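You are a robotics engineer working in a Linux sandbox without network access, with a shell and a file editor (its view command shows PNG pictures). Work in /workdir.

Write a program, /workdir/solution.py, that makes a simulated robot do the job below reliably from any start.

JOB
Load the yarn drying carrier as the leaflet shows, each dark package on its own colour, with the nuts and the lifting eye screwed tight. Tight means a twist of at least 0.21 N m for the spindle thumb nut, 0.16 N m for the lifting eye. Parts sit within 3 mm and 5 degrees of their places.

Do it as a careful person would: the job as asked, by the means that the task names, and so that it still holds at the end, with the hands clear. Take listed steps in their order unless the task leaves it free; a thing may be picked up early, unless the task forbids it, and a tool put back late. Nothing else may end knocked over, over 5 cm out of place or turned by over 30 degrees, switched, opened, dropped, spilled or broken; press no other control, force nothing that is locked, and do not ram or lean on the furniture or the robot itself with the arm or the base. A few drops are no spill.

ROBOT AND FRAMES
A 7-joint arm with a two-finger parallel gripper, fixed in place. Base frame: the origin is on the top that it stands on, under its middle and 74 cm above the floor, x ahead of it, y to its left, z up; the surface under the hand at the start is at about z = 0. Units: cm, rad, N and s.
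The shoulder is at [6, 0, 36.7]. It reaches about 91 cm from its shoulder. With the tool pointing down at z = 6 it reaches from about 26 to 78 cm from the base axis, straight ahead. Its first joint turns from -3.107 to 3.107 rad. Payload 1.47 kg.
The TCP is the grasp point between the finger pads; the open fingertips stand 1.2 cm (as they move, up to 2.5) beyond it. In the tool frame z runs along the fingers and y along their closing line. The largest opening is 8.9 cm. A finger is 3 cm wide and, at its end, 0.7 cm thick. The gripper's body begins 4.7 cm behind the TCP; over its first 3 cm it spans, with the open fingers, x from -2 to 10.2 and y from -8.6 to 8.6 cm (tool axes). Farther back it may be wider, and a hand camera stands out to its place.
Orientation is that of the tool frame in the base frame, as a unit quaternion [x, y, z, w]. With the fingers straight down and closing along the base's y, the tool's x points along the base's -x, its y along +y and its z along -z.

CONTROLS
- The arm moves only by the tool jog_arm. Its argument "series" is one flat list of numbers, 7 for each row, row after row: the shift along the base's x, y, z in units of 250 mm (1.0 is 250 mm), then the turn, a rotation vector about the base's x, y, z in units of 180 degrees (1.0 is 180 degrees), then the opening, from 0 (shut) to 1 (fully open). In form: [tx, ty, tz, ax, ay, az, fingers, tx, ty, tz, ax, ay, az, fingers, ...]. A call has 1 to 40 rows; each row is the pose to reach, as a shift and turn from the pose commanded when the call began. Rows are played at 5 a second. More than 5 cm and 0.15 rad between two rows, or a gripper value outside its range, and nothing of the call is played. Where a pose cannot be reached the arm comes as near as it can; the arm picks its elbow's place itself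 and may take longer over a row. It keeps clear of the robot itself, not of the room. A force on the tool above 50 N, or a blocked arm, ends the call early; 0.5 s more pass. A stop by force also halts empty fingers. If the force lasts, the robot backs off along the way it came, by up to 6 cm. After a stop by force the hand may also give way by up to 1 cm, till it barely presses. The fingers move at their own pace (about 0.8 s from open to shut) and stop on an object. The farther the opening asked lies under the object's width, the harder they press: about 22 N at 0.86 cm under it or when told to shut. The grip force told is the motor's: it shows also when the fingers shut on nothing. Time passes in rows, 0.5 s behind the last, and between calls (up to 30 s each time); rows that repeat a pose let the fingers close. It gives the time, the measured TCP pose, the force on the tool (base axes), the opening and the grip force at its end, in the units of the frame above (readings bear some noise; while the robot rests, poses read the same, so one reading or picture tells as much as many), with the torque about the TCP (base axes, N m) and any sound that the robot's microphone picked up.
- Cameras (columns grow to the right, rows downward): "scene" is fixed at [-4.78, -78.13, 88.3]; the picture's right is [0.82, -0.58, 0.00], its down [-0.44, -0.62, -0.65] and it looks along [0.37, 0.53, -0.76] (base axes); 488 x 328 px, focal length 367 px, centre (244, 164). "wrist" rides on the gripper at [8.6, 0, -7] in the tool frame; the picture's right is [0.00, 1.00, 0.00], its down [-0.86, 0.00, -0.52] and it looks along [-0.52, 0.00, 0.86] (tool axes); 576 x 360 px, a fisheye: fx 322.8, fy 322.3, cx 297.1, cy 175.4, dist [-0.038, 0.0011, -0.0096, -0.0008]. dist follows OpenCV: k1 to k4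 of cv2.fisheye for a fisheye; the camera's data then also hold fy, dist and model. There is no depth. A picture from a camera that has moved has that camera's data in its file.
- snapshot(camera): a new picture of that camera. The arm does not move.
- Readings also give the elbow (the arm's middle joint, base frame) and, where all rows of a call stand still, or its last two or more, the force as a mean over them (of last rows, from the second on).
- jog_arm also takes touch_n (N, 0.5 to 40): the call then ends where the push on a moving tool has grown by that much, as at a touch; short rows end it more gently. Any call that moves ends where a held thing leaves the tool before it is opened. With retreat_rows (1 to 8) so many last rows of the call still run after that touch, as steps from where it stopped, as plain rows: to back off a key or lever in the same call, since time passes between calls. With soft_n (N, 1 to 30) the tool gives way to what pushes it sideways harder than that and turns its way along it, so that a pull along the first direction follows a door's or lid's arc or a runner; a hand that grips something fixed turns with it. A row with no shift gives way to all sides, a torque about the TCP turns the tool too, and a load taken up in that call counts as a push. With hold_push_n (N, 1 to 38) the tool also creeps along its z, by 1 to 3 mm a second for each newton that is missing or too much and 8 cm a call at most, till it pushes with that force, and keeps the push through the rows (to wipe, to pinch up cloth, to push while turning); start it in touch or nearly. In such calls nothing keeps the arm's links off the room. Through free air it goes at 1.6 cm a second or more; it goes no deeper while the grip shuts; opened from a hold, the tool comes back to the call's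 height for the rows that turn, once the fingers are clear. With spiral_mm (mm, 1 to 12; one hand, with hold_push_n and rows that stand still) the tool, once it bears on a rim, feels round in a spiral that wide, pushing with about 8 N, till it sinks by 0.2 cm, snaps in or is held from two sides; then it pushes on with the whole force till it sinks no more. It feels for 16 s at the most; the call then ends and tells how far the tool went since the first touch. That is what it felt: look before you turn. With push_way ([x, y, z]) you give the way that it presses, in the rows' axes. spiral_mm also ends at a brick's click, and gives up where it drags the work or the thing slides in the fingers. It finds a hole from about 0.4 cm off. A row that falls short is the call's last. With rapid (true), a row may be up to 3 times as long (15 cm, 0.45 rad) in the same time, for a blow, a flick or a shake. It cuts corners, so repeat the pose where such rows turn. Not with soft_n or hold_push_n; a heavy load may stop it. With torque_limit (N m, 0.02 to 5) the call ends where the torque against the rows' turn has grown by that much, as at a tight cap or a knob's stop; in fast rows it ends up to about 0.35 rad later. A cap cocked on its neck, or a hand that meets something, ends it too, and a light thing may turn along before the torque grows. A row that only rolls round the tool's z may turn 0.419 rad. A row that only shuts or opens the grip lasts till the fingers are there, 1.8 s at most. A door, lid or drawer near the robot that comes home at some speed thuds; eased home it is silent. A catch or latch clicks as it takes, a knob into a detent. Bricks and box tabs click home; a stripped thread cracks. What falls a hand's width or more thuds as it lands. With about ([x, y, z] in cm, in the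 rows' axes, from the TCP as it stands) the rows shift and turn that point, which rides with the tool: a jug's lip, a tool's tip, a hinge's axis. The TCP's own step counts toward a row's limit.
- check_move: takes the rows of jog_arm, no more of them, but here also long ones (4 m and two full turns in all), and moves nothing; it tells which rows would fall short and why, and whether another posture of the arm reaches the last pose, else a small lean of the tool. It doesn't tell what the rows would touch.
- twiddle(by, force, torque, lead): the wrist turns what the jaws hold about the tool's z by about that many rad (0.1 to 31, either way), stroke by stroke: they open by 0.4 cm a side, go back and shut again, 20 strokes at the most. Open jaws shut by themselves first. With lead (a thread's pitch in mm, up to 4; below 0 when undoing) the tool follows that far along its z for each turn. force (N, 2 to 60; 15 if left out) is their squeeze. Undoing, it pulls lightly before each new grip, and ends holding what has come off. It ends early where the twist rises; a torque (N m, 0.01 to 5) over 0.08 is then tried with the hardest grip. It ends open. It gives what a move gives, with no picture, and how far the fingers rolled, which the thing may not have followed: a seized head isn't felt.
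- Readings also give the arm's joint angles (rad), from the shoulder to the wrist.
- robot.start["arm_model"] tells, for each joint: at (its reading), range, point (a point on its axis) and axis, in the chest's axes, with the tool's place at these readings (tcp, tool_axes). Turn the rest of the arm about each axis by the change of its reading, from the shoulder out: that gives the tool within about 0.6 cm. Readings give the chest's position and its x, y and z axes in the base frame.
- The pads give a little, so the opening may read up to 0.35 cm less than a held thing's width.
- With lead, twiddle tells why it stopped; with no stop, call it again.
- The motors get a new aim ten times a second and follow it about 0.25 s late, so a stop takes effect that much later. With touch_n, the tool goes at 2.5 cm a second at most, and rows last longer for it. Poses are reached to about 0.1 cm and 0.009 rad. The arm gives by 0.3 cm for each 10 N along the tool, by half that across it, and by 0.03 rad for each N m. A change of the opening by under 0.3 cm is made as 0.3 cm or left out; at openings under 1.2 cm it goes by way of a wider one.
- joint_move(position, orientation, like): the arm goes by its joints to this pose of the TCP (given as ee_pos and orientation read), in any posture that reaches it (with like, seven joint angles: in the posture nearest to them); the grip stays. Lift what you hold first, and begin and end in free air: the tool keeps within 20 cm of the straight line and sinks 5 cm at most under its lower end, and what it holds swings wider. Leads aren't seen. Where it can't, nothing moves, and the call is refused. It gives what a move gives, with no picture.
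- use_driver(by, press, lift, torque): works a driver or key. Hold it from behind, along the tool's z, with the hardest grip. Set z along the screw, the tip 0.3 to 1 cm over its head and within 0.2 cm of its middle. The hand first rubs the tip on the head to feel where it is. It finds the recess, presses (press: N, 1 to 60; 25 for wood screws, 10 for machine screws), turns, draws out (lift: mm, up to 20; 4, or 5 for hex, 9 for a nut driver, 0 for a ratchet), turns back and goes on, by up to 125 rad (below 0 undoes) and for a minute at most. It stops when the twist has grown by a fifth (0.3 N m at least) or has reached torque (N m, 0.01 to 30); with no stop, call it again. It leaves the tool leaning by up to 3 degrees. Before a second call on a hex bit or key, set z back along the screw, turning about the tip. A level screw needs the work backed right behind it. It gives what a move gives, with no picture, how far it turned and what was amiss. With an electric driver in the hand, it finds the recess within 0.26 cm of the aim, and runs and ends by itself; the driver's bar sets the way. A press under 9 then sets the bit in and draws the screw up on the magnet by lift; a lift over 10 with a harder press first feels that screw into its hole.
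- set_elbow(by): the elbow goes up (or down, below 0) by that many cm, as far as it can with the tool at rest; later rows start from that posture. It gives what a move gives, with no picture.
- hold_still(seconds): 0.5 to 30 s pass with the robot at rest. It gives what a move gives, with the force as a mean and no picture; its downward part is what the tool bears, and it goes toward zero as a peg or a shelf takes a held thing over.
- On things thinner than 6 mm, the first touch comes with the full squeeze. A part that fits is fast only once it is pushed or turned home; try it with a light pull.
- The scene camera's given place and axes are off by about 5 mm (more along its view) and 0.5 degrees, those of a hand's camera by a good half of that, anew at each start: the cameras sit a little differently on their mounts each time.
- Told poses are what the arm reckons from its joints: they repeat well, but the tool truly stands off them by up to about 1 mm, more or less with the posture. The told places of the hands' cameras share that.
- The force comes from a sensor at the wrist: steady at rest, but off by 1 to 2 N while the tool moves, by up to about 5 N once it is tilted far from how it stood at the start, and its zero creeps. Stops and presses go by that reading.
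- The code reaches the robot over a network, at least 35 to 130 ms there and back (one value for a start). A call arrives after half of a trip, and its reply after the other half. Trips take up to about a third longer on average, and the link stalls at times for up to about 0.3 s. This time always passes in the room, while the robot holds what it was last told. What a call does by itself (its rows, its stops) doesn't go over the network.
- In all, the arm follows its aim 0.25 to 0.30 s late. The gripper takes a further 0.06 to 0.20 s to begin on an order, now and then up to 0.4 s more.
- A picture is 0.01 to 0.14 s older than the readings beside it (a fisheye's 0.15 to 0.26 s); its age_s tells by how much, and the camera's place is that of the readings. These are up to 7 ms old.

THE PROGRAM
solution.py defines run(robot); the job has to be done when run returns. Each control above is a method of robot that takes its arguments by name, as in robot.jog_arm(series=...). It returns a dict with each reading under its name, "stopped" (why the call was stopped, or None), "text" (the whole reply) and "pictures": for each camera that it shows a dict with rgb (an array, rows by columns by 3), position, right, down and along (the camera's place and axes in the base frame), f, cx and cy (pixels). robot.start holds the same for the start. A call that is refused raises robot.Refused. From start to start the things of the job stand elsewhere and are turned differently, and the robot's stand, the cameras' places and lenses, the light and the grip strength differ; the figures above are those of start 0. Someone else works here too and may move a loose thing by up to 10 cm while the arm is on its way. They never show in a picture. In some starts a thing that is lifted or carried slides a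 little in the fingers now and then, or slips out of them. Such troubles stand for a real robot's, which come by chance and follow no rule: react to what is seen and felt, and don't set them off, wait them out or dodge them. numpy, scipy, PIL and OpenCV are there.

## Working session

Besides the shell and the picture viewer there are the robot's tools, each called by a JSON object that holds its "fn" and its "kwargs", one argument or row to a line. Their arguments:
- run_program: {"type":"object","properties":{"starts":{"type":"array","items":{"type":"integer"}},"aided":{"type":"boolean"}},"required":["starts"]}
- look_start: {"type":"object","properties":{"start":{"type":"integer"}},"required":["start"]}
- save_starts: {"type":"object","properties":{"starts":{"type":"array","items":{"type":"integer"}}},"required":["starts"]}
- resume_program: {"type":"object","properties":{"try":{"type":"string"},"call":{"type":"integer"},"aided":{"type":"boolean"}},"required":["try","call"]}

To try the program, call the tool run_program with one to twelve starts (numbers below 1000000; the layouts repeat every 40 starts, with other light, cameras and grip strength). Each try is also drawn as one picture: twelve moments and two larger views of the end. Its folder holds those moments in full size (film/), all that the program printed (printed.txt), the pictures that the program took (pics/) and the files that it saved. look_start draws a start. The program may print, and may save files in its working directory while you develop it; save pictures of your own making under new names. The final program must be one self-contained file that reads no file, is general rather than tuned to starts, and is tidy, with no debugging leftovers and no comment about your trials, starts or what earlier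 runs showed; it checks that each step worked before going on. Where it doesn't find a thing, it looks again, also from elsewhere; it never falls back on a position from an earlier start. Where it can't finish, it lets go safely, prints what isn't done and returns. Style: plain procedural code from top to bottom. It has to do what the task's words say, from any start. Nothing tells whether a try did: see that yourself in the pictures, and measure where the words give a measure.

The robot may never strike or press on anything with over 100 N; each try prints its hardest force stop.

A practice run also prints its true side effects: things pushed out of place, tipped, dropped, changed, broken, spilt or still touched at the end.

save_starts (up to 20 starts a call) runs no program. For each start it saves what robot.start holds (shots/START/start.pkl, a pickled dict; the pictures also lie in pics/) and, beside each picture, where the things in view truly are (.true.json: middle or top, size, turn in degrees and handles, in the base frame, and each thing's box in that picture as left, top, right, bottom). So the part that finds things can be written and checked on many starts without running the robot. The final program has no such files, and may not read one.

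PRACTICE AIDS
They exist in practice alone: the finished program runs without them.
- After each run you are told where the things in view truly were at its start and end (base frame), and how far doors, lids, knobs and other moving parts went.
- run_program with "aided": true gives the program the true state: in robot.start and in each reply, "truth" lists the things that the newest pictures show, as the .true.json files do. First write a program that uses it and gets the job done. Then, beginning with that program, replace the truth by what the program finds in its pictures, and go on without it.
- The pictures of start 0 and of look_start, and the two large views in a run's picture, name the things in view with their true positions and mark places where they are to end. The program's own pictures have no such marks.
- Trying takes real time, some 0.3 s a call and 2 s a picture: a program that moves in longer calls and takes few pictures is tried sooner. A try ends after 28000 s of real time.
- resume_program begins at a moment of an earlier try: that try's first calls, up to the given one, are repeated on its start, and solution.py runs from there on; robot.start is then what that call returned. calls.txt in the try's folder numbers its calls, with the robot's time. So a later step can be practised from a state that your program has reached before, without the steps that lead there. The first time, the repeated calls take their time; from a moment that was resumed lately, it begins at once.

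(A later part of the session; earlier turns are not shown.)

```bash
cd /workdir; cat dev/k6.py
```

```text
# ---------------------------------------------------------------- screwing

# For each part: the opening that clears it as the hand goes back, its width, the TCP's height, the twist (N m) that it must
# withstand, and how much farther the hand then rolls: a nut is turned on until the pads slip over its knurl.
SCREWS = {"nut": dict(opening=4.4, width=3.05, grip=19.8, twist=0.28, beyond=0.6),
          "eye": dict(opening=5.6, width=0.95, grip=22.9, twist=0.36, beyond=0.0)}
TRAVEL = 0.8  # how far a part sinks as it is screwed home
PRESSING = dict(hold_push_n=4, push_way=[0, 0, -1])


def roll_rows(angle, step):
    count = int(abs(angle) / step) + 1
    return np.ravel([[0, 0, 0, 0, 0, -s * angle / np.pi, NOW["opening"] / 8.9] for s in np.arange(1, count + 1) / count]).tolist()


def free_roll(robot, way):
    """How far the hand can roll from here: 1 is the way that tightens and -1 the way back."""
    short = re.search(r"fall short: row (\d+)", robot.check_move(series=roll_rows(way * 4.19, 0.3))["text"])
    return max(min(roll_room(NOW["q"][None], way, 0.08, -9)[0], 0.3 * int(short[1]) - 0.45 if short else 4.2), 0.0)


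def roll(robot, angle, step, **options):
    """Roll the hand on the spot, clockwise from above; tells whether the twist stopped it."""
    return "torque" in (note(robot.jog_arm(series=roll_rows(angle, step), **options))["stopped"] or "")


def run_down(robot, kind):
    """Screw down the part between the fingers, stroke by stroke; tells whether it twice withstood the full twist."""
    screw, home, proofs, centre, options = SCREWS[kind], False, 0, NOW["place"], PRESSING
    for _ in range(40):
        if free_roll(robot, 1) < 1.5:
            set_fingers(robot, screw["opening"])
            back = free_roll(robot, -1)
            roll(robot, -back if kind == "nut" else -np.pi * (back > np.pi), 0.4)
            jog(robot, [(np.array([*centre[:2], screw["grip"]]), level(-NOW["turn"][:, 2]).T @ NOW["turn"])])
        set_fingers(robot, 0.0)
        stroke, before = free_roll(robot, 1), NOW["place"]
        if stroke < 0.25 or abs(NOW["width"] - screw["width"]) > 0.45:
            break
        if home:
            home = roll(robot, min(stroke, 0.8), 0.05, torque_limit=screw["twist"])
            proofs = proofs + 1 if home else 0
            if home and screw["beyond"]:
                roll(robot, min(free_roll(robot, 1), screw["beyond"]), 0.15)
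            if proofs == 2:
                break
            set_fingers(robot, screw["width"] + 1.0)
        else:
            home = roll(robot, stroke, 0.25, torque_limit=0.12, soft_n=2, **options)
            centre, options = (before + NOW["place"]) / 2, {}
    set_fingers(robot, screw["opening"])
    return proofs == 2


def tighten(robot, index):
    """Screw tight the nut or eye that stands on its thread; tells whether it is tight in its place."""
    kind = STACKS[index][-1]
    for _ in range(3):
        yaws = CARRIER["ring"] + np.array([0, np.pi]) if kind == "eye" else YAWS
        if not (rise(robot) and come_over(robot, index, SCREWS[kind]["grip"], SCREWS[kind]["opening"], yaws, 3.9)):
            return False
        tight = run_down(robot, kind)
        if seated(robot, index, kind) and tight:
            return True
        if not seen_from_above(robot, index, kind, TRAVEL):
            break
    return False


def thread_takes(robot, hanging):
    """Turn the held eye forward and try it with a light pull; tells whether the thread holds it.

    hanging is the upward force that was read with the eye in free air. Only an eye that came off is turned back, in the air."""
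    z = NOW["place"][2]
    roll(robot, min(free_roll(robot, 1), 2.5), 0.2, torque_limit=0.12, soft_n=2, **PRESSING)
    pull = np.clip(NOW["force"][2] - hanging + 4, 3, 16)
    free = jog(robot, [(np.array([*NOW["place"][:2], z + 0.7]), NOW["turn"])], stride=0.1, touch_n=float(pull))
    if free and still_holding():
        foot, turn = held_pose()[0] + 0.6 * UP, rz(min(free_roll(robot, -1), 2.2)) @ NOW["turn"]
        jog(robot, [(NOW["place"] + 0.6 * UP, NOW["turn"]), (foot - turn @ HELD["place"], turn)])
    lower_to(robot, z - 0.6, 3, 0.2, soft_n=1.5)
    return not free


def feel_in(robot, index, spiral):
    """Feel round with the held part until it has sunk on its thread's tip; tells whether it has."""
    reply = note(robot.jog_arm(series=[0.0] * 35, spiral_mm=spiral, **PRESSING))
    return "it sank" in (reply["stopped"] or "") and length(held_pose()[0] - spindle(index, TIPS[index] - 0.6)) < 0.7


def screw_on(robot, index):
    """Set the held nut or eye on its thread and screw it tight; tells whether it is tight in its place."""
    kind = HELD["kind"]
    if not hover(robot, index, stack_top(STACKS[index])):
        return False
    hanging = NOW["force"][2]
    lower_to(robot, NOW["place"][2] - 2.2, 3, 0.2, soft_n=1.5)
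    for spiral in (3, 4, 5):
        if kind == "nut":
            caught = feel_in(robot, index, spiral)
        else:
            caught = thread_takes(robot, hanging) or (feel_in(robot, index, spiral) and thread_takes(robot, hanging))
        if caught or not still_holding():
            break
    if not (caught and still_holding()):
        jog(robot, [(NOW["place"] + 2 * UP, NOW["turn"])], stride=0.3, soft_n=1.5)
        return False
    HELD.clear()
    STACKS[index].append(kind)
    CARRIER["ring"] = heading(NOW["turn"][:, 0])
    set_fingers(robot, SCREWS[kind]["opening"])
    if tighten(robot, index):
        return True
    STACKS[index].pop()
    return False


# ---------------------------------------------------------------- the job

def fetch(robot, part):
    """Take a part so that it can be loaded; one that lies is first stood up on a free spot."""
    if part["kind"] == "eye" and not inspect_eye(robot, part):
        return False
    if standing(part):
        return take(robot, part)
    if not (take(robot, part) and put_down(robot)):
        return False
    part = PARTS[-1]
    return (part["kind"] != "eye" or inspect_eye(robot, part)) and standing(part) and take(robot, part)


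def free_hand(robot):
    """Get the hand empty and up out of the way; tells whether it is empty."""
    if not still_holding():
        HELD.clear()
    rise(robot)
    if HELD and not put_down(robot) and still_holding():
        return False
    HELD.clear()
    set_fingers(robot, 8.9)
    return True


def on_after_all(robot, index, kind, name):
    """After a setback, look whether the part has got onto its spindle nevertheless, and finish it if so."""
    STACKS[index].append(kind)
    if kind not in ("nut", "eye"):
        done = seen_from_above(robot, index, name)
    else:
        done = seen_from_above(robot, index, name, TRAVEL) and tighten(robot, index)
    if not done:
        STACKS[index].pop()
    return done


def do_step(robot, index, kind, name):
    """Load one part; after a setback the table is looked over anew and the step begins again."""
    let_off = False
    for attempt in range(8):
        parts = [part for part in PARTS if part["name"] == name]
        if parts and fetch(robot, parts[attempt % len(parts)]):
            if (screw_on if kind in ("nut", "eye") else slip_on)(robot, index):
                return True
            let_off = let_off or not still_holding()
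        if not (free_hand(robot) and survey(robot)):
            break
        if (let_off or name in missing()) and on_after_all(robot, index, kind, name):
            return True
        if name in missing() or attempt > 2:
            list_tumbled(kind, name)
    return False


def let_go(robot):
    """End with an empty hand: a part that can't be taken to a free spot is lowered until it rests on something."""
    if not free_hand(robot):
        lower_to(robot, 1.0, 3, 1.5)
        set_fingers(robot, HELD["width"] + CLEAR)
        HELD.clear()
        rise(robot)


def run(robot):
    note(robot.start)
    NOW["opening"], left = 8.9, list(STEPS)
    try:
        rise(robot)
        found = survey(robot) or survey(robot)
        while found and left and do_step(robot, *left[0]):
            left.pop(0)
    except robot.Refused as refusal:
        print("A move was refused:", refusal)
    if left:
        print("Not loaded:", ", ".join(name if name == kind else name + " " + kind for _, kind, name in left))
        let_go(robot)
    else:
        print("The carrier is loaded, and the nuts and the eye are tight.")
```

```bash
cd /workdir; for s in 69 70 49 47 67 63; do echo "== $s"; cat runs/032_start$s/printed.txt | tail -4; grep -E "^ ?> do_step|^  < .*False|found|free_roll" runs/032_start$s/trace.txt | cut -c1-220; done
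```

```text
== 69
Not loaded: yellow package, white package, pink package, plate, plate, plate, nut, nut, nut, eye
stacks [2, 2, 2, 0] t 2838 cpu 971
   found [27.03 18.77 -0.  ] missing [] spots [array([ 8., 36.]), array([ 8., 46.]), array([ 23., -28.]), array([ 14., -28.]), array([ 36., -36.]), array([ 28., -36.])] [('spacer', array([39.4,  0.2,  0.5])), ('spacer', 
 > do_step 0 package green t=82
 > do_step 1 package blue t=146
  < take  = False
    found [27.02 18.79 -0.  ] missing [] spots [array([ 8., 44.]), array([ 9., 32.]), array([20., 44.]), array([ 2., 36.]), array([56.,  2.]), array([ 13., -28.])] [('spacer', array([39.4,  0.2,  0.5])), ('nut', array([2
    found [27.01 18.78 -0.  ] missing [] spots [array([ 8., 44.]), array([ 9., 32.]), array([20., 44.]), array([ 2., 36.]), array([ 13., -28.]), array([ 22., -28.])] [('spacer', array([39.4,  0.2,  0.5])), ('nut', array(
    found [27.03 18.79 -0.  ] missing [] spots [array([ 8., 38.]), array([ 8., 47.]), array([20., 44.]), array([-0., 36.]), array([ 14., -28.]), array([ 39., -34.])] [('spacer', array([39.4,  0.2,  0.5])), ('nut', array(
    found [27.02 18.79 -0.  ] missing [] spots [array([ 8., 44.]), array([ 9., 32.]), array([ 2., 38.]), array([20., 44.]), array([ 13., -28.]), array([ 39., -34.])] [('spacer', array([39.4,  0.2,  0.5])), ('nut', array(
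 > do_step 2 package red t=568
    found [27.  18.8 -0. ] missing [] spots [array([22., 45.]), array([ 8., 44.]), array([ 8., 34.]), array([ 14., -28.]), array([-0., 38.]), array([ 38., -35.])] [('nut', array([22.7,  2.9,  0.5])), ('plate', array([ 29
    found [27.  18.8 -0. ] missing [] spots [array([22., 45.]), array([ 8., 44.]), array([ 9., 32.]), array([ 2., 36.]), array([ 23., -30.]), array([ 14., -28.])] [('nut', array([22.7,  3. ,  0.5])), ('plate', array([ 32
    found [27.   18.79 -0.  ] missing [] spots [array([ 9., 38.]), array([23., 46.]), array([ 8., 47.]), array([ 0., 36.]), array([ 14., -28.]), array([ 40., -34.])] [('nut', array([22.7,  2.9,  0.5])), ('plate', array([
    found [27.01 18.8  -0.  ] missing [] spots [array([22., 45.]), array([ 8., 44.]), array([ 8., 35.]), array([-0., 40.]), array([ 14., -28.]), array([ 38., -35.])] [('nut', array([22.6,  2.9,  0.5])), ('plate', array([
 > do_step 0 spacer spacer t=967
    found [27.02 18.79 -0.  ] missing [] spots [array([22., 46.]), array([ 8., 45.]), array([10., 32.]), array([50., 47.]), array([ 14., -27.]), array([ 38., -35.])] [('nut', array([22.7,  2.9,  0.5])), ('plate', array([
    found [27.  18.8 -0. ] missing [] spots [array([22., 45.]), array([ 8., 45.]), array([10., 35.]), array([50., 47.]), array([ 14., -28.]), array([ 38., -34.])] [('nut', array([22.6,  2.8,  0.5])), ('plate', array([ 29
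    found [27.01 18.79 -0.  ] missing [] spots [array([22., 46.]), array([10., 33.]), array([ 8., 47.]), array([50., 47.]), array([ 14., -28.]), array([ 38., -34.])] [('nut', array([22.6,  2.9,  0.5])), ('plate', array([
    found [27.01 18.79 -0.  ] missing [] spots [array([22., 45.]), array([ 8., 44.]), array([10., 35.]), array([50., 49.]), array([ 14., -28.]), array([ 39., -34.])] [('nut', array([22.6,  2.8,  0.5])), ('plate', array([
 > do_step 1 spacer spacer t=1385
    found [27.  18.8 -0. ] missing [] spots [array([22., 45.]), array([ 8., 44.]), array([10., 32.]), array([50., 47.]), array([ 0., 39.]), array([ 38., -35.])] [('nut', array([22.8,  2.8,  0.5])), ('eye', array([34. , 4
    found [26.99 18.8  -0.  ] missing [] spots [array([ 7., 44.]), array([23., 46.]), array([10., 33.]), array([50., 48.]), array([ 10., -28.]), array([ 38., -35.])] [('nut', array([22.7,  2.9,  0.5])), ('eye', array([34
    found [26.99 18.81 -0.  ] missing [] spots [array([ 8., 44.]), array([23., 46.]), array([ 9., 35.]), array([50., 47.]), array([ 0., 39.]), array([ 10., -28.])] [('nut', array([22.6,  2.9,  0.5])), ('eye', array([34. 
    found [27.   18.81 -0.  ] missing [] spots [array([22., 46.]), array([ 8., 44.]), array([ 6., 34.]), array([50., 49.]), array([ 10., -28.]), array([ 39., -34.])] [('nut', array([22.5,  2.9,  0.5])), ('eye', array([34
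  < take  = False
    found [27.01 18.78 -0.  ] missing [] spots [array([23., 46.]), array([ 8., 48.]), array([10., 38.]), array([50., 49.]), array([ 12., -29.]), array([ 39., -34.])] [('nut', array([22.7,  2.9,  0.5])), ('eye', array([34
    REFUSED joint_move [ 1.15  0.12 -2.17  0.97  0.72  1.48 -0.56] [ 0.71 -0.25 -1.11  1.    0.02  1.36 -0.29] it found no way there; nothing moved
 > do_step 2 spacer spacer t=1905
    found [27.02 18.79 -0.  ] missing [] spots [array([22., 46.]), array([ 8., 44.]), array([10., 34.]), array([50., 49.]), array([ 38., -35.]), array([ 12., -29.])] [('eye', array([34. , 47.8, -0.2]))]
    found [27.02 18.79 -0.  ] missing [] spots [array([22., 45.]), array([ 8., 46.]), array([10., 36.]), array([50., 49.]), array([ 38., -35.]), array([ 12., -29.])] [('eye', array([34. , 47.7, -0.1]))]
    found [27.01 18.79 -0.  ] missing [] spots [array([22., 45.]), array([ 8., 47.]), array([10., 34.]), array([50., 49.]), array([ 38., -35.]), array([ 13., -30.])] [('eye', array([34. , 47.7, -0.1]))]
    found [27.01 18.78 -0.  ] missing [] spots [array([22., 45.]), array([ 8., 46.]), array([10., 36.]), array([50., 46.]), array([ 38., -35.]), array([ 12., -29.])] [('eye', array([33.9, 47.7, -0.2]))]
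    REFUSED joint_move [-1.16  0.73  2.2   2.31 -0.58  1.56  0.01] [ 0.2  -0.44  0.51  2.35  0.09  1.34 -0.68] it found no way there; nothing moved
 > do_step 0 package yellow t=2234
    found [27.03 18.79 -0.  ] missing [] spots [array([22., 45.]), array([ 8., 47.]), array([10., 35.]), array([50., 47.]), array([ 38., -35.]), array([ 12., -30.])] [('eye', array([34. , 47.8, -0.2]))]
    found [27.03 18.78 -0.  ] missing [] spots [array([23., 46.]), array([ 8., 44.]), array([10., 32.]), array([50., 47.]), array([ 38., -35.]), array([ 12., -30.])] [('eye', array([34. , 47.7, -0.1]))]
    found [27.03 18.77 -0.  ] missing [] spots [array([22., 45.]), array([ 8., 45.]), array([10., 35.]), array([50., 47.]), array([ 38., -35.]), array([ 12., -30.])] [('eye', array([34. , 47.7, -0.1]))]
    found [27.04 18.78 -0.  ] missing [] spots [array([22., 45.]), array([ 8., 46.]), array([10., 35.]), array([50., 47.]), array([ 38., -35.]), array([ 12., -29.])] [('eye', array([34. , 47.7, -0.2]))]
  < take  = False
    found [27.01 18.79 -0.  ] missing [] spots [array([16., 46.]), array([ 2., 42.]), array([ 4., 33.]), array([44., 50.]), array([ 38., -35.]), array([ 12., -30.])] [('eye', array([27.3, 48.2, -0.1]))]
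  < take  = False
    found [27.03 18.79 -0.  ] missing [] spots [array([14., 46.]), array([42., 36.]), array([42., 52.]), array([ 12., -30.]), array([ 39., -34.]), array([ 36., -12.])] []
  < take  = False
    found [27.01 18.79 -0.  ] missing [] spots [array([16., 46.]), array([ 4., 34.]), array([45., 53.]), array([ 38., -35.]), array([ 12., -30.]), array([ 22., -30.])] []
    found [27.02 18.79 -0.  ] missing [] spots [array([16., 46.]), array([ 4., 34.]), array([45., 53.]), array([ 38., -35.]), array([ 12., -30.]), array([ 22., -30.])] []
== 70
Not loaded: plate, plate, plate, nut, nut, nut, eye
stacks [3, 3, 3, 0] t 1208 cpu 334
   found [31.22 -4.02 -0.  ] missing [] spots [array([38., 28.]), array([32., 20.]), array([30., 30.]), array([44., 35.]), array([35., 38.]), array([ -4., -36.])] [('spacer', array([ 28.1, -27.8,   0.5])), ('spacer', arr
 > do_step 0 package green t=77
 > do_step 1 package blue t=136
 > do_step 2 package red t=175
 > do_step 0 spacer spacer t=224
 > do_step 1 spacer spacer t=258
 > do_step 2 spacer spacer t=294
 > do_step 0 package yellow t=328
 > do_step 1 package white t=371
 > do_step 2 package pink t=408
  < take  = False
    found [31.21 -4.02  0.  ] missing [] spots [array([50., 14.]), array([34., 29.]), array([32., 20.]), array([52.,  4.]), array([38., 37.]), array([28., 36.])] [('eye', array([57.4,  9.4,  0.2]))]
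    found [31.21 -4.   -0.  ] missing [] spots [array([50., 14.]), array([34., 28.]), array([32., 20.]), array([37., 37.]), array([28., 36.]), array([46., 36.])] [('eye', array([57.3,  9.5,  0.1]))]
    found [31.21 -4.01 -0.  ] missing [] spots [array([50., 13.]), array([33., 29.]), array([30., 19.]), array([38., 36.]), array([28., 36.]), array([ 23., -28.])] [('eye', array([57.4,  9.5,  0.2]))]
    found [31.2  -4.01 -0.  ] missing [] spots [array([50., 14.]), array([34., 28.]), array([31., 20.]), array([38., 36.]), array([28., 37.]), array([  6., -46.])] [('eye', array([57.4,  9.4,  0.3]))]
 > do_step 0 plate plate t=721
    found [31.2 -4.  -0. ] missing [] spots [array([50., 14.]), array([34., 30.]), array([32., 22.]), array([39., 38.]), array([27., 35.]), array([ 23., -28.])] [('eye', array([57.4,  9.5,  0.1]))]
    found [31.21 -4.02 -0.  ] missing [] spots [array([50., 14.]), array([36., 28.]), array([32., 20.]), array([33., 37.]), array([42., 36.]), array([  6., -46.])] [('eye', array([57.4,  9.5,  0.2]))]
    found [31.2  -4.01  0.  ] missing [] spots [array([50., 14.]), array([34., 30.]), array([31., 22.]), array([39., 38.]), array([26., 33.]), array([ 23., -28.])] [('eye', array([57.4,  9.5,  0.2]))]
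    found [31.21 -4.    0.  ] missing [] spots [array([50., 14.]), array([34., 30.]), array([30., 19.]), array([52.,  4.]), array([39., 38.]), array([26., 33.])] [('eye', array([57.4,  9.5,  0.2]))]
    found [31.2  -4.02 -0.  ] missing [] spots [array([50., 14.]), array([34., 30.]), array([32., 22.]), array([52.,  4.]), array([39., 38.]), array([27., 35.])] [('eye', array([57.4,  9.5,  0.2]))]
    found [31.2 -4.  -0. ] missing [] spots [array([50., 14.]), array([34., 30.]), array([32., 22.]), array([52.,  4.]), array([39., 38.]), array([27., 35.])] [('eye', array([57.4,  9.5,  0.2]))]
    found [31.19 -4.   -0.  ] missing [] spots [array([50., 13.]), array([36., 30.]), array([32., 21.]), array([52.,  4.]), array([38., 38.]), array([28., 34.])] [('eye', array([57.4,  9.5,  0.2]))]
    found [31.2  -3.99  0.  ] missing [] spots [array([50., 14.]), array([34., 30.]), array([32., 22.]), array([39., 38.]), array([27., 35.]), array([ 23., -28.])] [('eye', array([57.4,  9.5,  0.2]))]
== 49
Not loaded: plate, plate, plate, nut, nut, nut, eye
stacks [3, 3, 3, 0] t 1772 cpu 565
   found [25.58 -7.02 -0.  ] missing ['white'] spots [array([  8., -28.]), array([  8., -37.]), array([  9., -46.]), array([28., 19.]), array([  0., -32.]), array([  0., -42.])] [('yellow', array([33.1, 11.3,  0.5])), ('
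 > do_step 0 package green t=189
 > do_step 1 package blue t=261
 > do_step 2 package red t=300
 > do_step 0 spacer spacer t=340
    REFUSED joint_move [-1.89 -1.32  0.77  2.58  0.76  1.74  2.94] [ 0.64 -0.51 -0.92  2.28  2.71 -1.22  1.25] it found no way there; nothing moved
    REFUSED joint_move [-1.89 -1.32  0.77  2.58  0.76  1.74  2.94] [-0.63 -0.92 -0.07  2.43  1.73  0.26  2.1 ] it found no way there; nothing moved
    REFUSED joint_move [-1.89 -1.32  0.77  2.58  0.76  1.74  2.94] [-1.26 -1.12  0.35  2.51  1.25  1.    2.52] it found no way there; nothing moved
    REFUSED joint_move [-0.37 -0.18 -0.9   1.77  1.27  0.17  1.53] [ 0.64 -0.51 -0.92  2.28  2.71 -1.22  1.25] it found no way there; nothing moved
    REFUSED joint_move [-0.37 -0.18 -0.9   1.77  1.27  0.17  1.53] [ 0.13 -0.34 -0.91  2.02  1.99 -0.52  1.39] it found no way there; nothing moved
 > do_step 1 spacer spacer t=403
 > do_step 2 spacer spacer t=440
 > do_step 0 package yellow t=478
 > do_step 1 package white t=523
    found [25.56 -7.02 -0.  ] missing [] spots [array([  4., -34.]), array([  5., -42.]), array([51., 22.]), array([ 36., -28.]), array([51., 31.]), array([30., 41.])] [('eye', array([47.7, 42. ,  2.4]))]
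    found [25.56 -7.02 -0.  ] missing [] spots [array([  4., -34.]), array([  5., -42.]), array([51., 22.]), array([ 36., -28.]), array([51., 31.]), array([30., 41.])] [('eye', array([47.4, 42.2,  1.5]))]
    found [25.58 -7.02 -0.  ] missing [] spots [array([  4., -34.]), array([  5., -42.]), array([51., 22.]), array([ 36., -28.]), array([28., 18.]), array([51., 31.])] [('eye', array([47.7, 42. ,  2.4]))]
    found [25.58 -7.02  0.  ] missing [] spots [array([  4., -34.]), array([  5., -42.]), array([51., 22.]), array([ 36., -28.]), array([28., 18.]), array([51., 30.])] [('eye', array([48.1, 41.6,  2.2]))]
 > do_step 2 package pink t=910
    found [25.55 -7.01  0.  ] missing [] spots [array([  4., -34.]), array([  5., -42.]), array([51., 22.]), array([ 36., -28.]), array([28., 18.]), array([52., 31.])] [('eye', array([47.5, 42.2,  1.4]))]
    found [25.54 -7.02  0.  ] missing [] spots [array([  4., -34.]), array([  5., -42.]), array([51., 22.]), array([51., 31.]), array([30., 41.]), array([28., 19.])] [('eye', array([47.5, 42.2,  1.5]))]
    found [25.57 -7.01  0.  ] missing [] spots [array([  4., -34.]), array([  5., -43.]), array([51., 22.]), array([ 36., -28.]), array([51., 30.]), array([28., 18.])] [('eye', array([47.5, 42.2,  1.5]))]
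    found [25.55 -7.01  0.  ] missing [] spots [array([  4., -34.]), array([  4., -42.]), array([51., 22.]), array([ 36., -28.]), array([28., 19.]), array([51., 31.])] [('eye', array([47.5, 42.2,  1.4]))]
 > do_step 0 plate plate t=1243
    found [25.56 -7.01  0.  ] missing [] spots [array([27., 20.]), array([  4., -34.]), array([  5., -42.]), array([51., 22.]), array([29., 41.]), array([ 36., -36.])] [('eye', array([47.2, 42.5,  2. ]))]
    found [25.55 -7.03  0.  ] missing [] spots [array([27., 19.]), array([  4., -34.]), array([  4., -42.]), array([51., 22.]), array([29., 41.]), array([51., 31.])] [('eye', array([47.5, 42.2,  1.5]))]
    found [25.56 -7.01  0.  ] missing [] spots [array([27., 19.]), array([  4., -34.]), array([  5., -42.]), array([51., 22.]), array([ 36., -28.]), array([29., 41.])] [('eye', array([47.4, 42.3,  1.4]))]
    found [25.55 -7.01  0.  ] missing [] spots [array([27., 20.]), array([  4., -34.]), array([  5., -42.]), array([51., 22.]), array([29., 41.]), array([51., 31.])] [('eye', array([47.3, 42.4,  1.7]))]
    found [25.55 -7.01  0.  ] missing [] spots [array([27., 20.]), array([  4., -34.]), array([  4., -42.]), array([51., 22.]), array([ 36., -28.]), array([28., 41.])] [('eye', array([47.4, 42.2,  1.4]))]
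    found [25.56 -7.02  0.  ] missing [] spots [array([27., 19.]), array([  4., -34.]), array([  5., -42.]), array([51., 22.]), array([ 36., -28.]), array([29., 41.])] [('eye', array([47.3, 42.4,  1.8]))]
    found [25.56 -7.02  0.  ] missing [] spots [array([26., 20.]), array([  4., -34.]), array([  5., -42.]), array([51., 22.]), array([ 36., -28.]), array([51., 30.])] [('eye', array([47.5, 42.2,  1.4]))]
    found [25.55 -7.01  0.  ] missing [] spots [array([27., 19.]), array([  4., -34.]), array([  4., -42.]), array([51., 22.]), array([ 36., -28.]), array([29., 41.])] [('eye', array([47.5, 42.2,  1.5]))]
== 47
Not loaded: eye
stacks [5, 5, 5, 0] t 2231 cpu 434
   found [26.73 23.69 -0.  ] missing ['nut'] spots [array([ 9., 40.]), array([ 9., 48.]), array([ 6., 31.]), array([ 1., 44.]), array([-2., 36.]), array([ 8., 58.])] [('spacer', array([39.5,  5.2,  0.5])), ('spacer', arr
< truncated lines 114-170 >
...e
    found [26.76 23.69 -0.  ] missing [] spots [array([ 8., 36.]), array([10., 45.]), array([22., 49.]), array([35.,  1.]), array([ 26., -23.]), array([ 34., -26.])] []
    found [26.74 23.68 -0.  ] missing [] spots [array([ 6., 32.]), array([ 9., 42.]), array([25., 47.]), array([ 0., 39.]), array([35.,  2.]), array([-2., 27.])] [('eye', array([38.4, 46. ,  0.9]))]
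   REFUSED joint_move [ 1.04  0.32 -0.12  1.44  1.48  0.09 -1.19] [ 1.84  0.35  0.32  1.74  2.58 -1.43 -0.8 ] it found no way there; nothing moved
   REFUSED joint_move [ 1.47  0.33  0.07  1.61  2.01 -0.66 -0.97] [ 1.84  0.35  0.32  1.74  2.58 -1.43 -0.8 ] it found no way there; nothing moved
   REFUSED joint_move [ 1.6   0.34  0.26  1.68  2.27 -1.06 -0.87] [ 1.84  0.35  0.32  1.74  2.58 -1.43 -0.8 ] it found no way there; nothing moved
   REFUSED joint_move [ 0.95 -0.42 -0.2   1.96  1.53 -0.22 -0.46] [ 1.84  0.35  0.32  1.74  2.58 -1.43 -0.8 ] it found no way there; nothing moved
   REFUSED joint_move [ 1.39 -0.04  0.06  1.85  2.05 -0.82 -0.62] [ 1.84  0.35  0.32  1.74  2.58 -1.43 -0.8 ] it found no way there; nothing moved
   REFUSED joint_move [ 1.54  0.15  0.28  1.8   2.3  -1.13 -0.7 ] [ 1.84  0.35  0.32  1.74  2.58 -1.43 -0.8 ] it found no way there; nothing moved
   REFUSED joint_move [ 1.05  0.34 -0.28  1.78  1.41 -0.01 -1.46] [ 1.84  0.35  0.32  1.74  2.58 -1.43 -0.8 ] it found no way there; nothing moved
   REFUSED joint_move [ 1.39  0.34  0.09  1.77  1.97 -0.73 -1.11] [ 1.84  0.35  0.32  1.74  2.58 -1.43 -0.8 ] it found no way there; nothing moved
   REFUSED joint_move [ 1.55  0.35  0.28  1.77  2.24 -1.09 -0.93] [ 1.84  0.35  0.32  1.74  2.58 -1.43 -0.8 ] it found no way there; nothing moved
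    found [26.7  23.71 -0.  ] missing [] spots [array([ 8., 36.]), array([26., 48.]), array([35.,  2.]), array([ 26., -23.]), array([34., -8.]), array([ 34., -26.])] []
    found [26.7  23.71 -0.  ] missing [] spots [array([ 8., 36.]), array([26., 48.]), array([36.,  2.]), array([ 26., -23.]), array([34., -8.]), array([ 34., -26.])] []
== 67
The carrier is loaded, and the nuts and the eye are tight.
stacks [5, 5, 5, 1] t 2224 cpu 444
   found [25.67 14.71 -0.  ] missing [] spots [array([ 8., 38.]), array([ 8., 28.]), array([ 8., 46.]), array([-0., 34.]), array([ 21., -32.]), array([ 10., -30.])] [('spacer', array([37.1, -3.8,  0.5])), ('spacer', arra
 > do_step 0 package green t=83
 > do_step 1 package blue t=142
 > do_step 2 package red t=181
 > do_step 0 spacer spacer t=222
 > do_step 1 spacer spacer t=264
 > do_step 2 spacer spacer t=301
 > do_step 0 package yellow t=342
 > do_step 1 package white t=380
 > do_step 2 package pink t=419
 > do_step 0 plate plate t=456
 > do_step 1 plate plate t=496
 > do_step 2 plate plate t=528
 > do_step 0 nut nut t=563
  < take  = False
    found [25.66 14.7   0.  ] missing [] spots [array([24., 42.]), array([ 8., 41.]), array([ 8., 32.]), array([33., -8.]), array([ 9., 50.]), array([ 22., -32.])] [('eye', array([27.8, 51.3,  1.5]))]
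    found [25.66 14.69  0.  ] missing [] spots [array([24., 42.]), array([ 8., 40.]), array([ 8., 32.]), array([ 9., 50.]), array([33., -8.]), array([ 32., -16.])] [('eye', array([27.7, 51.3,  1.5]))]
    found [25.66 14.7   0.  ] missing [] spots [array([24., 42.]), array([ 8., 40.]), array([ 8., 32.]), array([33., -8.]), array([ 9., 50.]), array([ 22., -32.])] [('eye', array([27.8, 51.4,  1.4]))]
    found [25.66 14.7   0.  ] missing [] spots [array([24., 42.]), array([ 8., 41.]), array([ 8., 32.]), array([33., -8.]), array([ 9., 50.]), array([ 22., -32.])] [('eye', array([27.8, 51.3,  1.4]))]
       free_roll 1 0.00 model 0.00 [ 1.41 -0.2  -0.49  2.65  2.98 -0.68  1.69] 3.01
       free_roll 1 0.00 model 0.00 [ 1.38 -0.21 -0.46  2.66  2.99 -0.67  1.39] 3.07
       free_roll 1 0.00 model 0.00 [ 1.47 -0.21 -0.55  2.65  2.96 -0.68  0.82] 3.14
       free_roll 1 0.00 model 0.00 [ 1.42 -0.21 -0.51  2.65  2.99 -0.67  0.77] 3.04
       free_roll 1 0.00 model 0.00 [ 1.43 -0.21 -0.5   2.66  2.97 -0.67  0.51] 3.04
       free_roll 1 0.00 model 0.00 [ 1.48 -0.21 -0.56  2.65  2.97 -0.68  0.21] 3.14
       free_roll 1 0.00 model 0.00 [ 1.46 -0.21 -0.55  2.65  2.98 -0.68  0.2 ] 3.07
       free_roll 1 0.00 model 0.00 [ 1.42 -0.21 -0.5   2.65  2.98 -0.67  0.21] 3.14
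       free_roll 1 0.00 model 0.00 [ 1.49 -0.22 -0.56  2.65  2.96 -0.67 -0.07] 3.14
       free_roll 1 0.00 model 0.00 [ 1.49 -0.21 -0.56  2.65  2.96 -0.68 -0.09] 3.14
 > do_step 1 nut nut t=1054
    found [25.66 14.71 -0.  ] missing [] spots [array([24., 42.]), array([ 8., 40.]), array([ 9., 50.]), array([33., -8.]), array([ 22., -32.]), array([ 34., -36.])] [('eye', array([27.8, 51.4,  1.4]))]
    found [25.66 14.73  0.  ] missing [] spots [array([24., 42.]), array([ 8., 41.]), array([33., -8.]), array([ 9., 50.]), array([ 22., -32.]), array([ 30., -36.])] [('eye', array([27.7, 51.3,  1.4]))]
    found [25.67 14.73  0.  ] missing [] spots [array([24., 42.]), array([ 8., 40.]), array([ 9., 48.]), array([33., -8.]), array([ 21., -32.]), array([ 30., -36.])] [('eye', array([27.8, 51.4,  1.4]))]
    found [25.67 14.72  0.  ] missing [] spots [array([24., 42.]), array([ 8., 40.]), array([ 9., 50.]), array([33., -8.]), array([ 22., -32.]), array([ 32., -16.])] [('eye', array([27.8, 51.3,  1.4]))]
       free_roll 1 1.05 model 1.20 [-0.22 -0.72  0.71  2.95  0.6   0.88  1.79] 3.07
       free_roll 1 1.05 model 1.20 [-0.2  -0.72  0.69  2.95  0.58  0.87  1.81] 3.14
       free_roll 1 1.05 model 1.20 [-0.18 -0.69  0.67  2.95  0.55  0.86  1.83] 3.01
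       free_roll 1 1.05 model 1.20 [-0.16 -0.69  0.64  2.95  0.53  0.85  1.84] 3.07
       free_roll 1 1.05 model 1.20 [-0.14 -0.69  0.63  2.96  0.52  0.84  1.85] 3.14
       free_roll 1 1.05 model 1.20 [-0.14 -0.69  0.64  2.95  0.51  0.84  1.87] 3.01
       free_roll 1 1.05 model 1.20 [-0.13 -0.68  0.61  2.95  0.5   0.84  1.86] 3.07
       free_roll 1 1.05 model 1.20 [-0.12 -0.68  0.6   2.96  0.5   0.84  1.87] 3.14
       free_roll 1 1.05 model 1.20 [-0.12 -0.67  0.59  2.95  0.48  0.84  1.85] 3.01
 > do_step 2 nut nut t=1505
    found [25.68 14.72  0.  ] missing [] spots [array([24., 41.]), array([ 8., 39.]), array([ 9., 48.]), array([ 23., -32.]), array([ 32., -37.]), array([33., -8.])] [('eye', array([27.7, 51.4,  1.4]))]
    found [25.67 14.71 -0.  ] missing [] spots [array([24., 42.]), array([ 8., 41.]), array([33., -8.]), array([ 9., 50.]), array([ 22., -32.]), array([ 33., -37.])] [('eye', array([27.7, 51.3,  1.5]))]
    found [25.68 14.69  0.  ] missing [] spots [array([24., 42.]), array([ 8., 42.]), array([ 22., -32.]), array([33., -8.]), array([10., 50.]), array([ 30., -36.])] [('eye', array([27.7, 51.3,  1.4]))]
    found [25.67 14.69 -0.  ] missing [] spots [array([24., 42.]), array([ 8., 40.]), array([ 9., 50.]), array([33., -8.]), array([ 22., -32.]), array([ 33., -36.])] [('eye', array([27.8, 51.4,  1.4]))]
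       free_roll 1 0.00 model 0.00 [-0.25 -0.58  1.04  2.75  0.69  0.84  2.81] 3.04
       free_roll 1 0.00 model 0.00 [-0.21 -0.54  1.    2.75  0.64  0.81  2.85] 3.04
       free_roll 1 0.00 model 0.00 [-0.17 -0.53  0.96  2.76  0.6   0.8   2.88] 3.14
       free_roll 1 0.00 model 0.00 [-0.15 -0.51  0.94  2.76  0.58  0.79  2.89] 3.07
       free_roll 1 0.00 model 0.00 [-0.13 -0.5   0.92  2.76  0.57  0.79  2.9 ] 3.04
       free_roll 1 0.00 model 0.00 [-0.11 -0.5   0.91  2.76  0.56  0.78  2.91] 3.14
       free_roll 1 0.00 model 0.00 [-0.11 -0.48  0.9   2.76  0.55  0.78  2.92] 3.07
       free_roll 1 0.00 model 0.00 [-0.1  -0.48  0.89  2.77  0.54  0.77  2.92] 3.01
 > do_step 3 eye eye t=1989
       free_roll 1 0.00 model 0.00 [ 0.08 -0.81  0.62  2.91  0.52  1.    2.81] 0.99
       free_roll 1 0.00 model 0.00 [ 0.04 -0.83  0.65  2.91  0.55  1.02  2.78] 0.99
       free_roll 1 0.00 model 0.00 [ 0.02 -0.84  0.67  2.9   0.57  1.03  2.77] 0.99
       free_roll 1 0.00 model 0.00 [ 0.   -0.85  0.69  2.9   0.59  1.04  2.76] 0.99
       free_roll 1 0.00 model 0.00 [-0.03 -0.87  0.73  2.89  0.62  1.06  2.75] 0.99
       free_roll 1 0.00 model 0.00 [-0.05 -0.89  0.74  2.9   0.65  1.07  2.74] 0.99
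       free_roll 1 0.00 model 0.00 [-0.07 -0.9   0.76  2.9   0.66  1.08  2.73] 0.99
== 63
The carrier is loaded, and the nuts and the eye are tight.
stacks [5, 5, 5, 1] t 1378 cpu 112
   found [26.14  8.24 -0.  ] missing [] spots [array([24., 36.]), array([ 8., 38.]), array([ 8., 46.]), array([ 12., -36.]), array([-0., 34.]), array([ 20., -42.])] [('spacer', array([39.6, -9.8,  0.5])), ('spacer', arra
 > do_step 0 package green t=80
 > do_step 1 package blue t=150
 > do_step 2 package red t=192
 > do_step 0 spacer spacer t=231
    REFUSED joint_move [ 0.65 -0.38 -0.99  1.96  1.26  0.18 -0.82] [ 1.96 -0.5  -0.91  2.28  2.73 -1.22 -0.05] it found no way there; nothing moved
    REFUSED joint_move [ 0.65 -0.38 -0.99  1.96  1.26  0.18 -0.82] [ 1.3  -0.44 -0.95  2.12  1.99 -0.52 -0.43] it found no way there; nothing moved
    REFUSED joint_move [ 0.89 -0.37 -0.92  2.05  1.6  -0.12 -0.57] [ 1.3  -0.44 -0.95  2.12  1.99 -0.52 -0.43] it found no way there; nothing moved
    REFUSED joint_move [ 0.89 -0.37 -0.92  2.05  1.6  -0.12 -0.57] [ 0.96 -0.03 -0.53  1.83  1.5  -0.28 -1.22] it found no way there; nothing moved
    REFUSED joint_move [ 0.92 -0.03 -0.49  1.84  1.47 -0.27 -1.19] [ 1.96 -0.5  -0.91  2.28  2.73 -1.22 -0.05] it found no way there; nothing moved
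    REFUSED joint_move [ 0.92 -0.03 -0.49  1.84  1.47 -0.27 -1.19] [ 1.44 -0.26 -0.7   2.06  2.1  -0.75 -0.62] it found no way there; nothing moved
 > do_step 1 spacer spacer t=283
 > do_step 2 spacer spacer t=325
 > do_step 0 package yellow t=362
    REFUSED joint_move [ 0.02 -0.93  0.5   2.63  0.39  1.4   2.1 ] [ 1.95 -0.48 -0.92  2.27  2.73 -1.22 -0.06] it found no way there; nothing moved
    REFUSED joint_move [ 0.98 -0.7  -0.2   2.45  1.56  0.09  1.02] [ 1.95 -0.48 -0.92  2.27  2.73 -1.22 -0.06] it found no way there; nothing moved
    REFUSED joint_move [ 0.98 -0.7  -0.2   2.45  1.56  0.09  1.02] [ 1.47 -0.59 -0.56  2.36  2.15 -0.56  0.48] it found no way there; nothing moved
    REFUSED joint_move [ 1.06 -0.31 -0.86  1.92  1.35  0.2   0.35] [ 1.95 -0.48 -0.92  2.27  2.73 -1.22 -0.06] it found no way there; nothing moved
    REFUSED joint_move [ 1.06 -0.31 -0.86  1.92  1.35  0.2   0.35] [ 1.51 -0.4  -0.89  2.09  2.04 -0.51  0.14] it found no way there; nothing moved
 > do_step 1 package white t=420
 > do_step 2 package pink t=464
 > do_step 0 plate plate t=503
 > do_step 1 plate plate t=552
 > do_step 2 plate plate t=589
 > do_step 0 nut nut t=619
    REFUSED joint_move [ 0.2  -0.91  0.43  2.64  0.35  1.37  1.45] [ 2.16 -0.59 -0.96  2.29  2.64 -1.26 -0.64] it found no way there; nothing moved
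    REFUSED joint_move [ 1.15 -0.74 -0.24  2.46  1.5   0.07  0.41] [ 2.16 -0.59 -0.96  2.29  2.64 -1.26 -0.64] it found no way there; nothing moved
    REFUSED joint_move [ 1.15 -0.74 -0.24  2.46  1.5   0.07  0.41] [ 1.65 -0.66 -0.6   2.38  2.07 -0.59 -0.12] it found no way there; nothing moved
    REFUSED joint_move [ 0.03 -0.97  0.55  2.63  0.45  1.43  1.34] [ 2.16 -0.59 -0.96  2.29  2.64 -1.26 -0.64] it found no way there; nothing moved
    REFUSED joint_move [ 1.04 -0.77 -0.18  2.46  1.56  0.12  0.36] [ 2.16 -0.59 -0.96  2.29  2.64 -1.26 -0.64] it found no way there; nothing moved
    REFUSED joint_move [ 1.04 -0.77 -0.18  2.46  1.56  0.12  0.36] [ 1.6  -0.68 -0.57  2.38  2.1  -0.57 -0.14] it found no way there; nothing moved
    REFUSED joint_move [ 1.04 -0.77 -0.18  2.46  1.56  0.12  0.36] [ 1.9  -0.74 -0.99  2.31  2.53 -1.34  2.  ] it found no way there; nothing moved
    REFUSED joint_move [ 1.04 -0.77 -0.18  2.46  1.56  0.12  0.36] [ 1.47 -0.76 -0.58  2.39  2.04 -0.61  1.18] it found no way there; nothing moved
    REFUSED joint_move [ 1.04 -0.77 -0.18  2.46  1.56  0.12  0.36] [ 1.26 -0.77 -0.38  2.42  1.8  -0.25  0.77] it found no way there; nothing moved
       free_roll 1 0.00 model 0.90 [ 1.35 -0.4  -0.57  2.79  2.8  -0.71 -0.04] 2.95
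       free_roll 1 0.15 model 0.90 [ 1.33 -0.39 -0.58  2.79  2.82 -0.72 -0.24] 3.05
       free_roll 1 0.00 model 0.60 [ 1.22 -0.37 -0.49  2.78  2.87 -0.7  -0.14] 3.0
       free_roll 1 0.15 model 0.60 [ 1.24 -0.37 -0.51  2.79  2.86 -0.7  -0.29] 3.12
       free_roll 1 0.00 model 0.30 [ 1.16 -0.36 -0.46  2.78  2.9  -0.7  -0.19] 3.12
       free_roll 1 0.15 model 0.60 [ 1.19 -0.37 -0.48  2.78  2.89 -0.7  -0.33] 3.0
       free_roll 1 0.00 model 0.30 [ 1.12 -0.35 -0.42  2.78  2.92 -0.69 -0.22] 3.05
       free_roll 1 0.15 model 0.30 [ 1.14 -0.36 -0.44  2.78  2.91 -0.7  -0.35] 3.12
       free_roll 1 0.00 model 0.30 [ 1.09 -0.34 -0.39  2.78  2.93 -0.69 -0.24] 3.07
       free_roll 1 0.15 model 0.30 [ 1.11 -0.35 -0.41  2.78  2.92 -0.69 -0.37] 3.0
       free_roll 1 1.35 model 1.50 [ 1.56 -0.48 -0.72  2.81  2.68 -0.76 -1.44] 3.0
 > do_step 1 nut nut t=879
       free_roll 1 0.00 model 0.00 [ 0.31 -0.69 -0.25  3.03 -0.23  0.8   2.84] 3.05
       free_roll 1 0.00 model 0.00 [ 0.17 -0.69 -0.08  3.03 -0.07  0.81  2.72] 3.0
       free_roll 1 0.30 model 0.30 [ 0.08 -0.69  0.03  3.03  0.03  0.81  2.64] 3.12
       free_roll 1 0.30 model 0.30 [-0.01 -0.69  0.15  3.03  0.13  0.81  2.58] 3.07
       free_roll 1 0.30 model 0.30 [-0.07 -0.7   0.23  3.03  0.2   0.81  2.53] 2.95
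       free_roll 1 0.30 model 0.30 [-0.13 -0.71  0.3   3.03  0.27  0.82  2.48] 3.07
       free_roll 1 0.45 model 0.60 [-0.19 -0.72  0.38  3.02  0.33  0.83  2.44] 3.12
       free_roll 1 0.45 model 0.60 [-0.23 -0.73  0.42  3.02  0.38  0.84  2.4 ] 3.0
       free_roll 1 1.35 model 1.50 [-0.09 -0.7   0.25  3.02  0.22  0.81  1.53] 3.07
 > do_step 2 nut nut t=1054
       free_roll 1 0.90 model 0.90 [ 0.44 -0.47  0.11  2.9   0.07  0.71  2.05] 3.0
       free_roll 1 0.90 model 0.90 [ 0.35 -0.48  0.21  2.9   0.14  0.71  2.  ] 3.07
       free_roll 1 0.90 model 0.90 [ 0.28 -0.49  0.28  2.89  0.19  0.73  1.96] 3.12
       free_roll 1 0.90 model 0.90 [ 0.23 -0.49  0.34  2.89  0.23  0.73  1.93] 3.05
       free_roll 1 1.20 model 1.20 [ 0.18 -0.5   0.4   2.9   0.28  0.73  1.89] 3.07
       free_roll 1 1.20 model 1.20 [ 0.14 -0.5   0.44  2.89  0.31  0.74  1.87] 3.12
       free_roll 1 1.20 model 1.20 [ 0.12 -0.51  0.47  2.89  0.33  0.74  1.85] 3.05
       free_roll 1 1.20 model 1.20 [ 0.09 -0.52  0.49  2.88  0.35  0.75  1.84] 3.05
       free_roll 1 1.20 model 1.20 [ 0.07 -0.53  0.53  2.88  0.38  0.76  1.81] 3.12
 > do_step 3 eye eye t=1219
       free_roll 1 0.00 model 0.00 [ 0.74 -0.93 -0.41  3.   -0.37  1.04  2.87] 1.01
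       free_roll 1 0.30 model 0.30 [ 0.64 -0.89 -0.28  3.01 -0.26  1.01  2.65] 1.01
       free_roll 1 0.30 model 0.30 [ 0.49 -0.87 -0.12  3.01 -0.1   0.99  2.68] 1.01
       free_roll 1 0.00 model 0.00 [ 0.35 -0.86  0.05  3.01  0.04  0.99  2.73] 1.01
       free_roll 1 0.00 model 0.00 [ 0.24 -0.88  0.18  3.01  0.17  1.    2.8 ] 1.01
       free_roll 1 0.00 model 0.00 [ 0.14 -0.9   0.3   3.01  0.27  1.01  2.88] 1.01
       free_roll 1 0.30 model 0.30 [ 0.11 -0.9   0.33  3.    0.3   1.03  2.71] 1.01
```

```bash
cd /workdir; awk '/> do_step 3 eye/{f=1} f' runs/032_start47/trace.txt | grep -v "snap \|REFUSED\|found" | cut -c1-200 | head -70
```

```text
 > do_step 3 eye eye t=1634
  > free_hand  t=1634
  < free_hand  = True
  > survey  t=1636
   < find_carrier  = True
   < eye_in  = None
  < survey  = True
  > free_hand  t=1669
  < free_hand  = True
  > survey  t=1683
   < find_carrier  = True
   < eye_in  = None
  < survey  = True
  > free_hand  t=1715
  < free_hand  = True
  > survey  t=1731
   < find_carrier  = True
   < eye_in  = {eye [14.33  9.54  0.35]}
   < eye_in  = {eye [37.52 46.02  0.89]}
  < survey  = True
  > inspect_eye {eye [37.52 46.02  0.89]} t=1787
   < eye_in  = {eye [37.29 45.7   1.15]}
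  < inspect_eye  = True
  > take {eye [37.29 45.7   1.15]} t=1810
   way 163 rank 0 cost 5.9 z[ 0.25 -0.2  -0.95] x[ 0.75 -0.58  0.32] q[ 0.8   0.98  0.55  1.6  -0.96  1.01  2.5 ]
   < recheck { } {eye [37.29 45.7   1.15]} = True
   #1132 jog_arm touch_=5 p [29.66 51.57  3.46] w 2.38 F [0.4, -0.6, 1.2] T [0.03, -0.03, 0.01] q7 2.5   
   < reach_down 1.10 0.25 = True
   < shut_on {eye [37.29 45.7   1.15]} = True
   #1134 jog_arm touch_=15 p [29.6  51.55  6.44] w 1.16 F [-0.1, -0.1, -2.3] T [0.0, -0.03, 0.01] q7 2.5   
   #1135 jog_arm  p [29.56 51.67 31.65] w 0.0 F [-0.1, 0.0, 0.2] T [0.0, 0.0, 0.02] q7 2.2 STOP row 8: the held thing left the tool; the commande {'heard': 'thud'} 
  < take  = False
  > free_hand  t=1830
  < free_hand  = True
  > survey  t=1833
   < find_carrier  = True
   < eye_in  = {eye [16.6   7.3   3.08]}
   < eye_in  = {eye [38.29 46.2   0.73]}
  < survey  = True
  tumbled eye []
  > inspect_eye {eye [38.29 46.2   0.73]} t=1890
   < eye_in  = {eye [37.95 45.79  1.17]}
  < inspect_eye  = True
  > take {eye [37.95 45.79  1.17]} t=1912
   way 169 rank 0 cost 7.3 z[ 0.25 -0.2  -0.95] x[ 0.74 -0.59  0.32] q[ 1.13  0.89  0.12  1.62 -0.56  0.83  2.3 ]
   < recheck { } {eye [37.95 45.79  1.17]} = True
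   #1191 jog_arm touch_=5 p [30.31 51.79  3.5 ] w 2.41 F [-0.1, -0.1, 0.4] T [0.04, 0.0, 0.02] q7 2.3   
   < reach_down 1.10 0.25 = True
   < shut_on {eye [37.95 45.79  1.17]} = True
   #1193 jog_arm touch_=15 p [30.39 51.77  5.37] w 0.0 F [0.0, -0.1, 0.4] T [0.02, 0.01, 0.01] q7 2.3 STOP row 5: the held thing left the tool; the commande  
  < take  = False
  > free_hand  t=1928
  < free_hand  = True
  > survey  t=1932
   < find_carrier  = True
   < eye_in  = None
  < survey  = True
  tumbled eye []
  > free_hand  t=1963
  < free_hand  = True
  > survey  t=1980
   < find_carrier  = True
   < eye_in  = {eye [16.83  7.21  3.38]}
   < eye_in  = {eye [38.36 46.    0.87]}
  < survey  = True
  tumbled eye []
  > inspect_eye {eye [38.36 46.    0.87]} t=2037
   < eye_in  = {eye [38.14 45.69  1.11]}
  < inspect_eye  = True
  > take {eye [38.14 45.69  1.11]} t=2062
```

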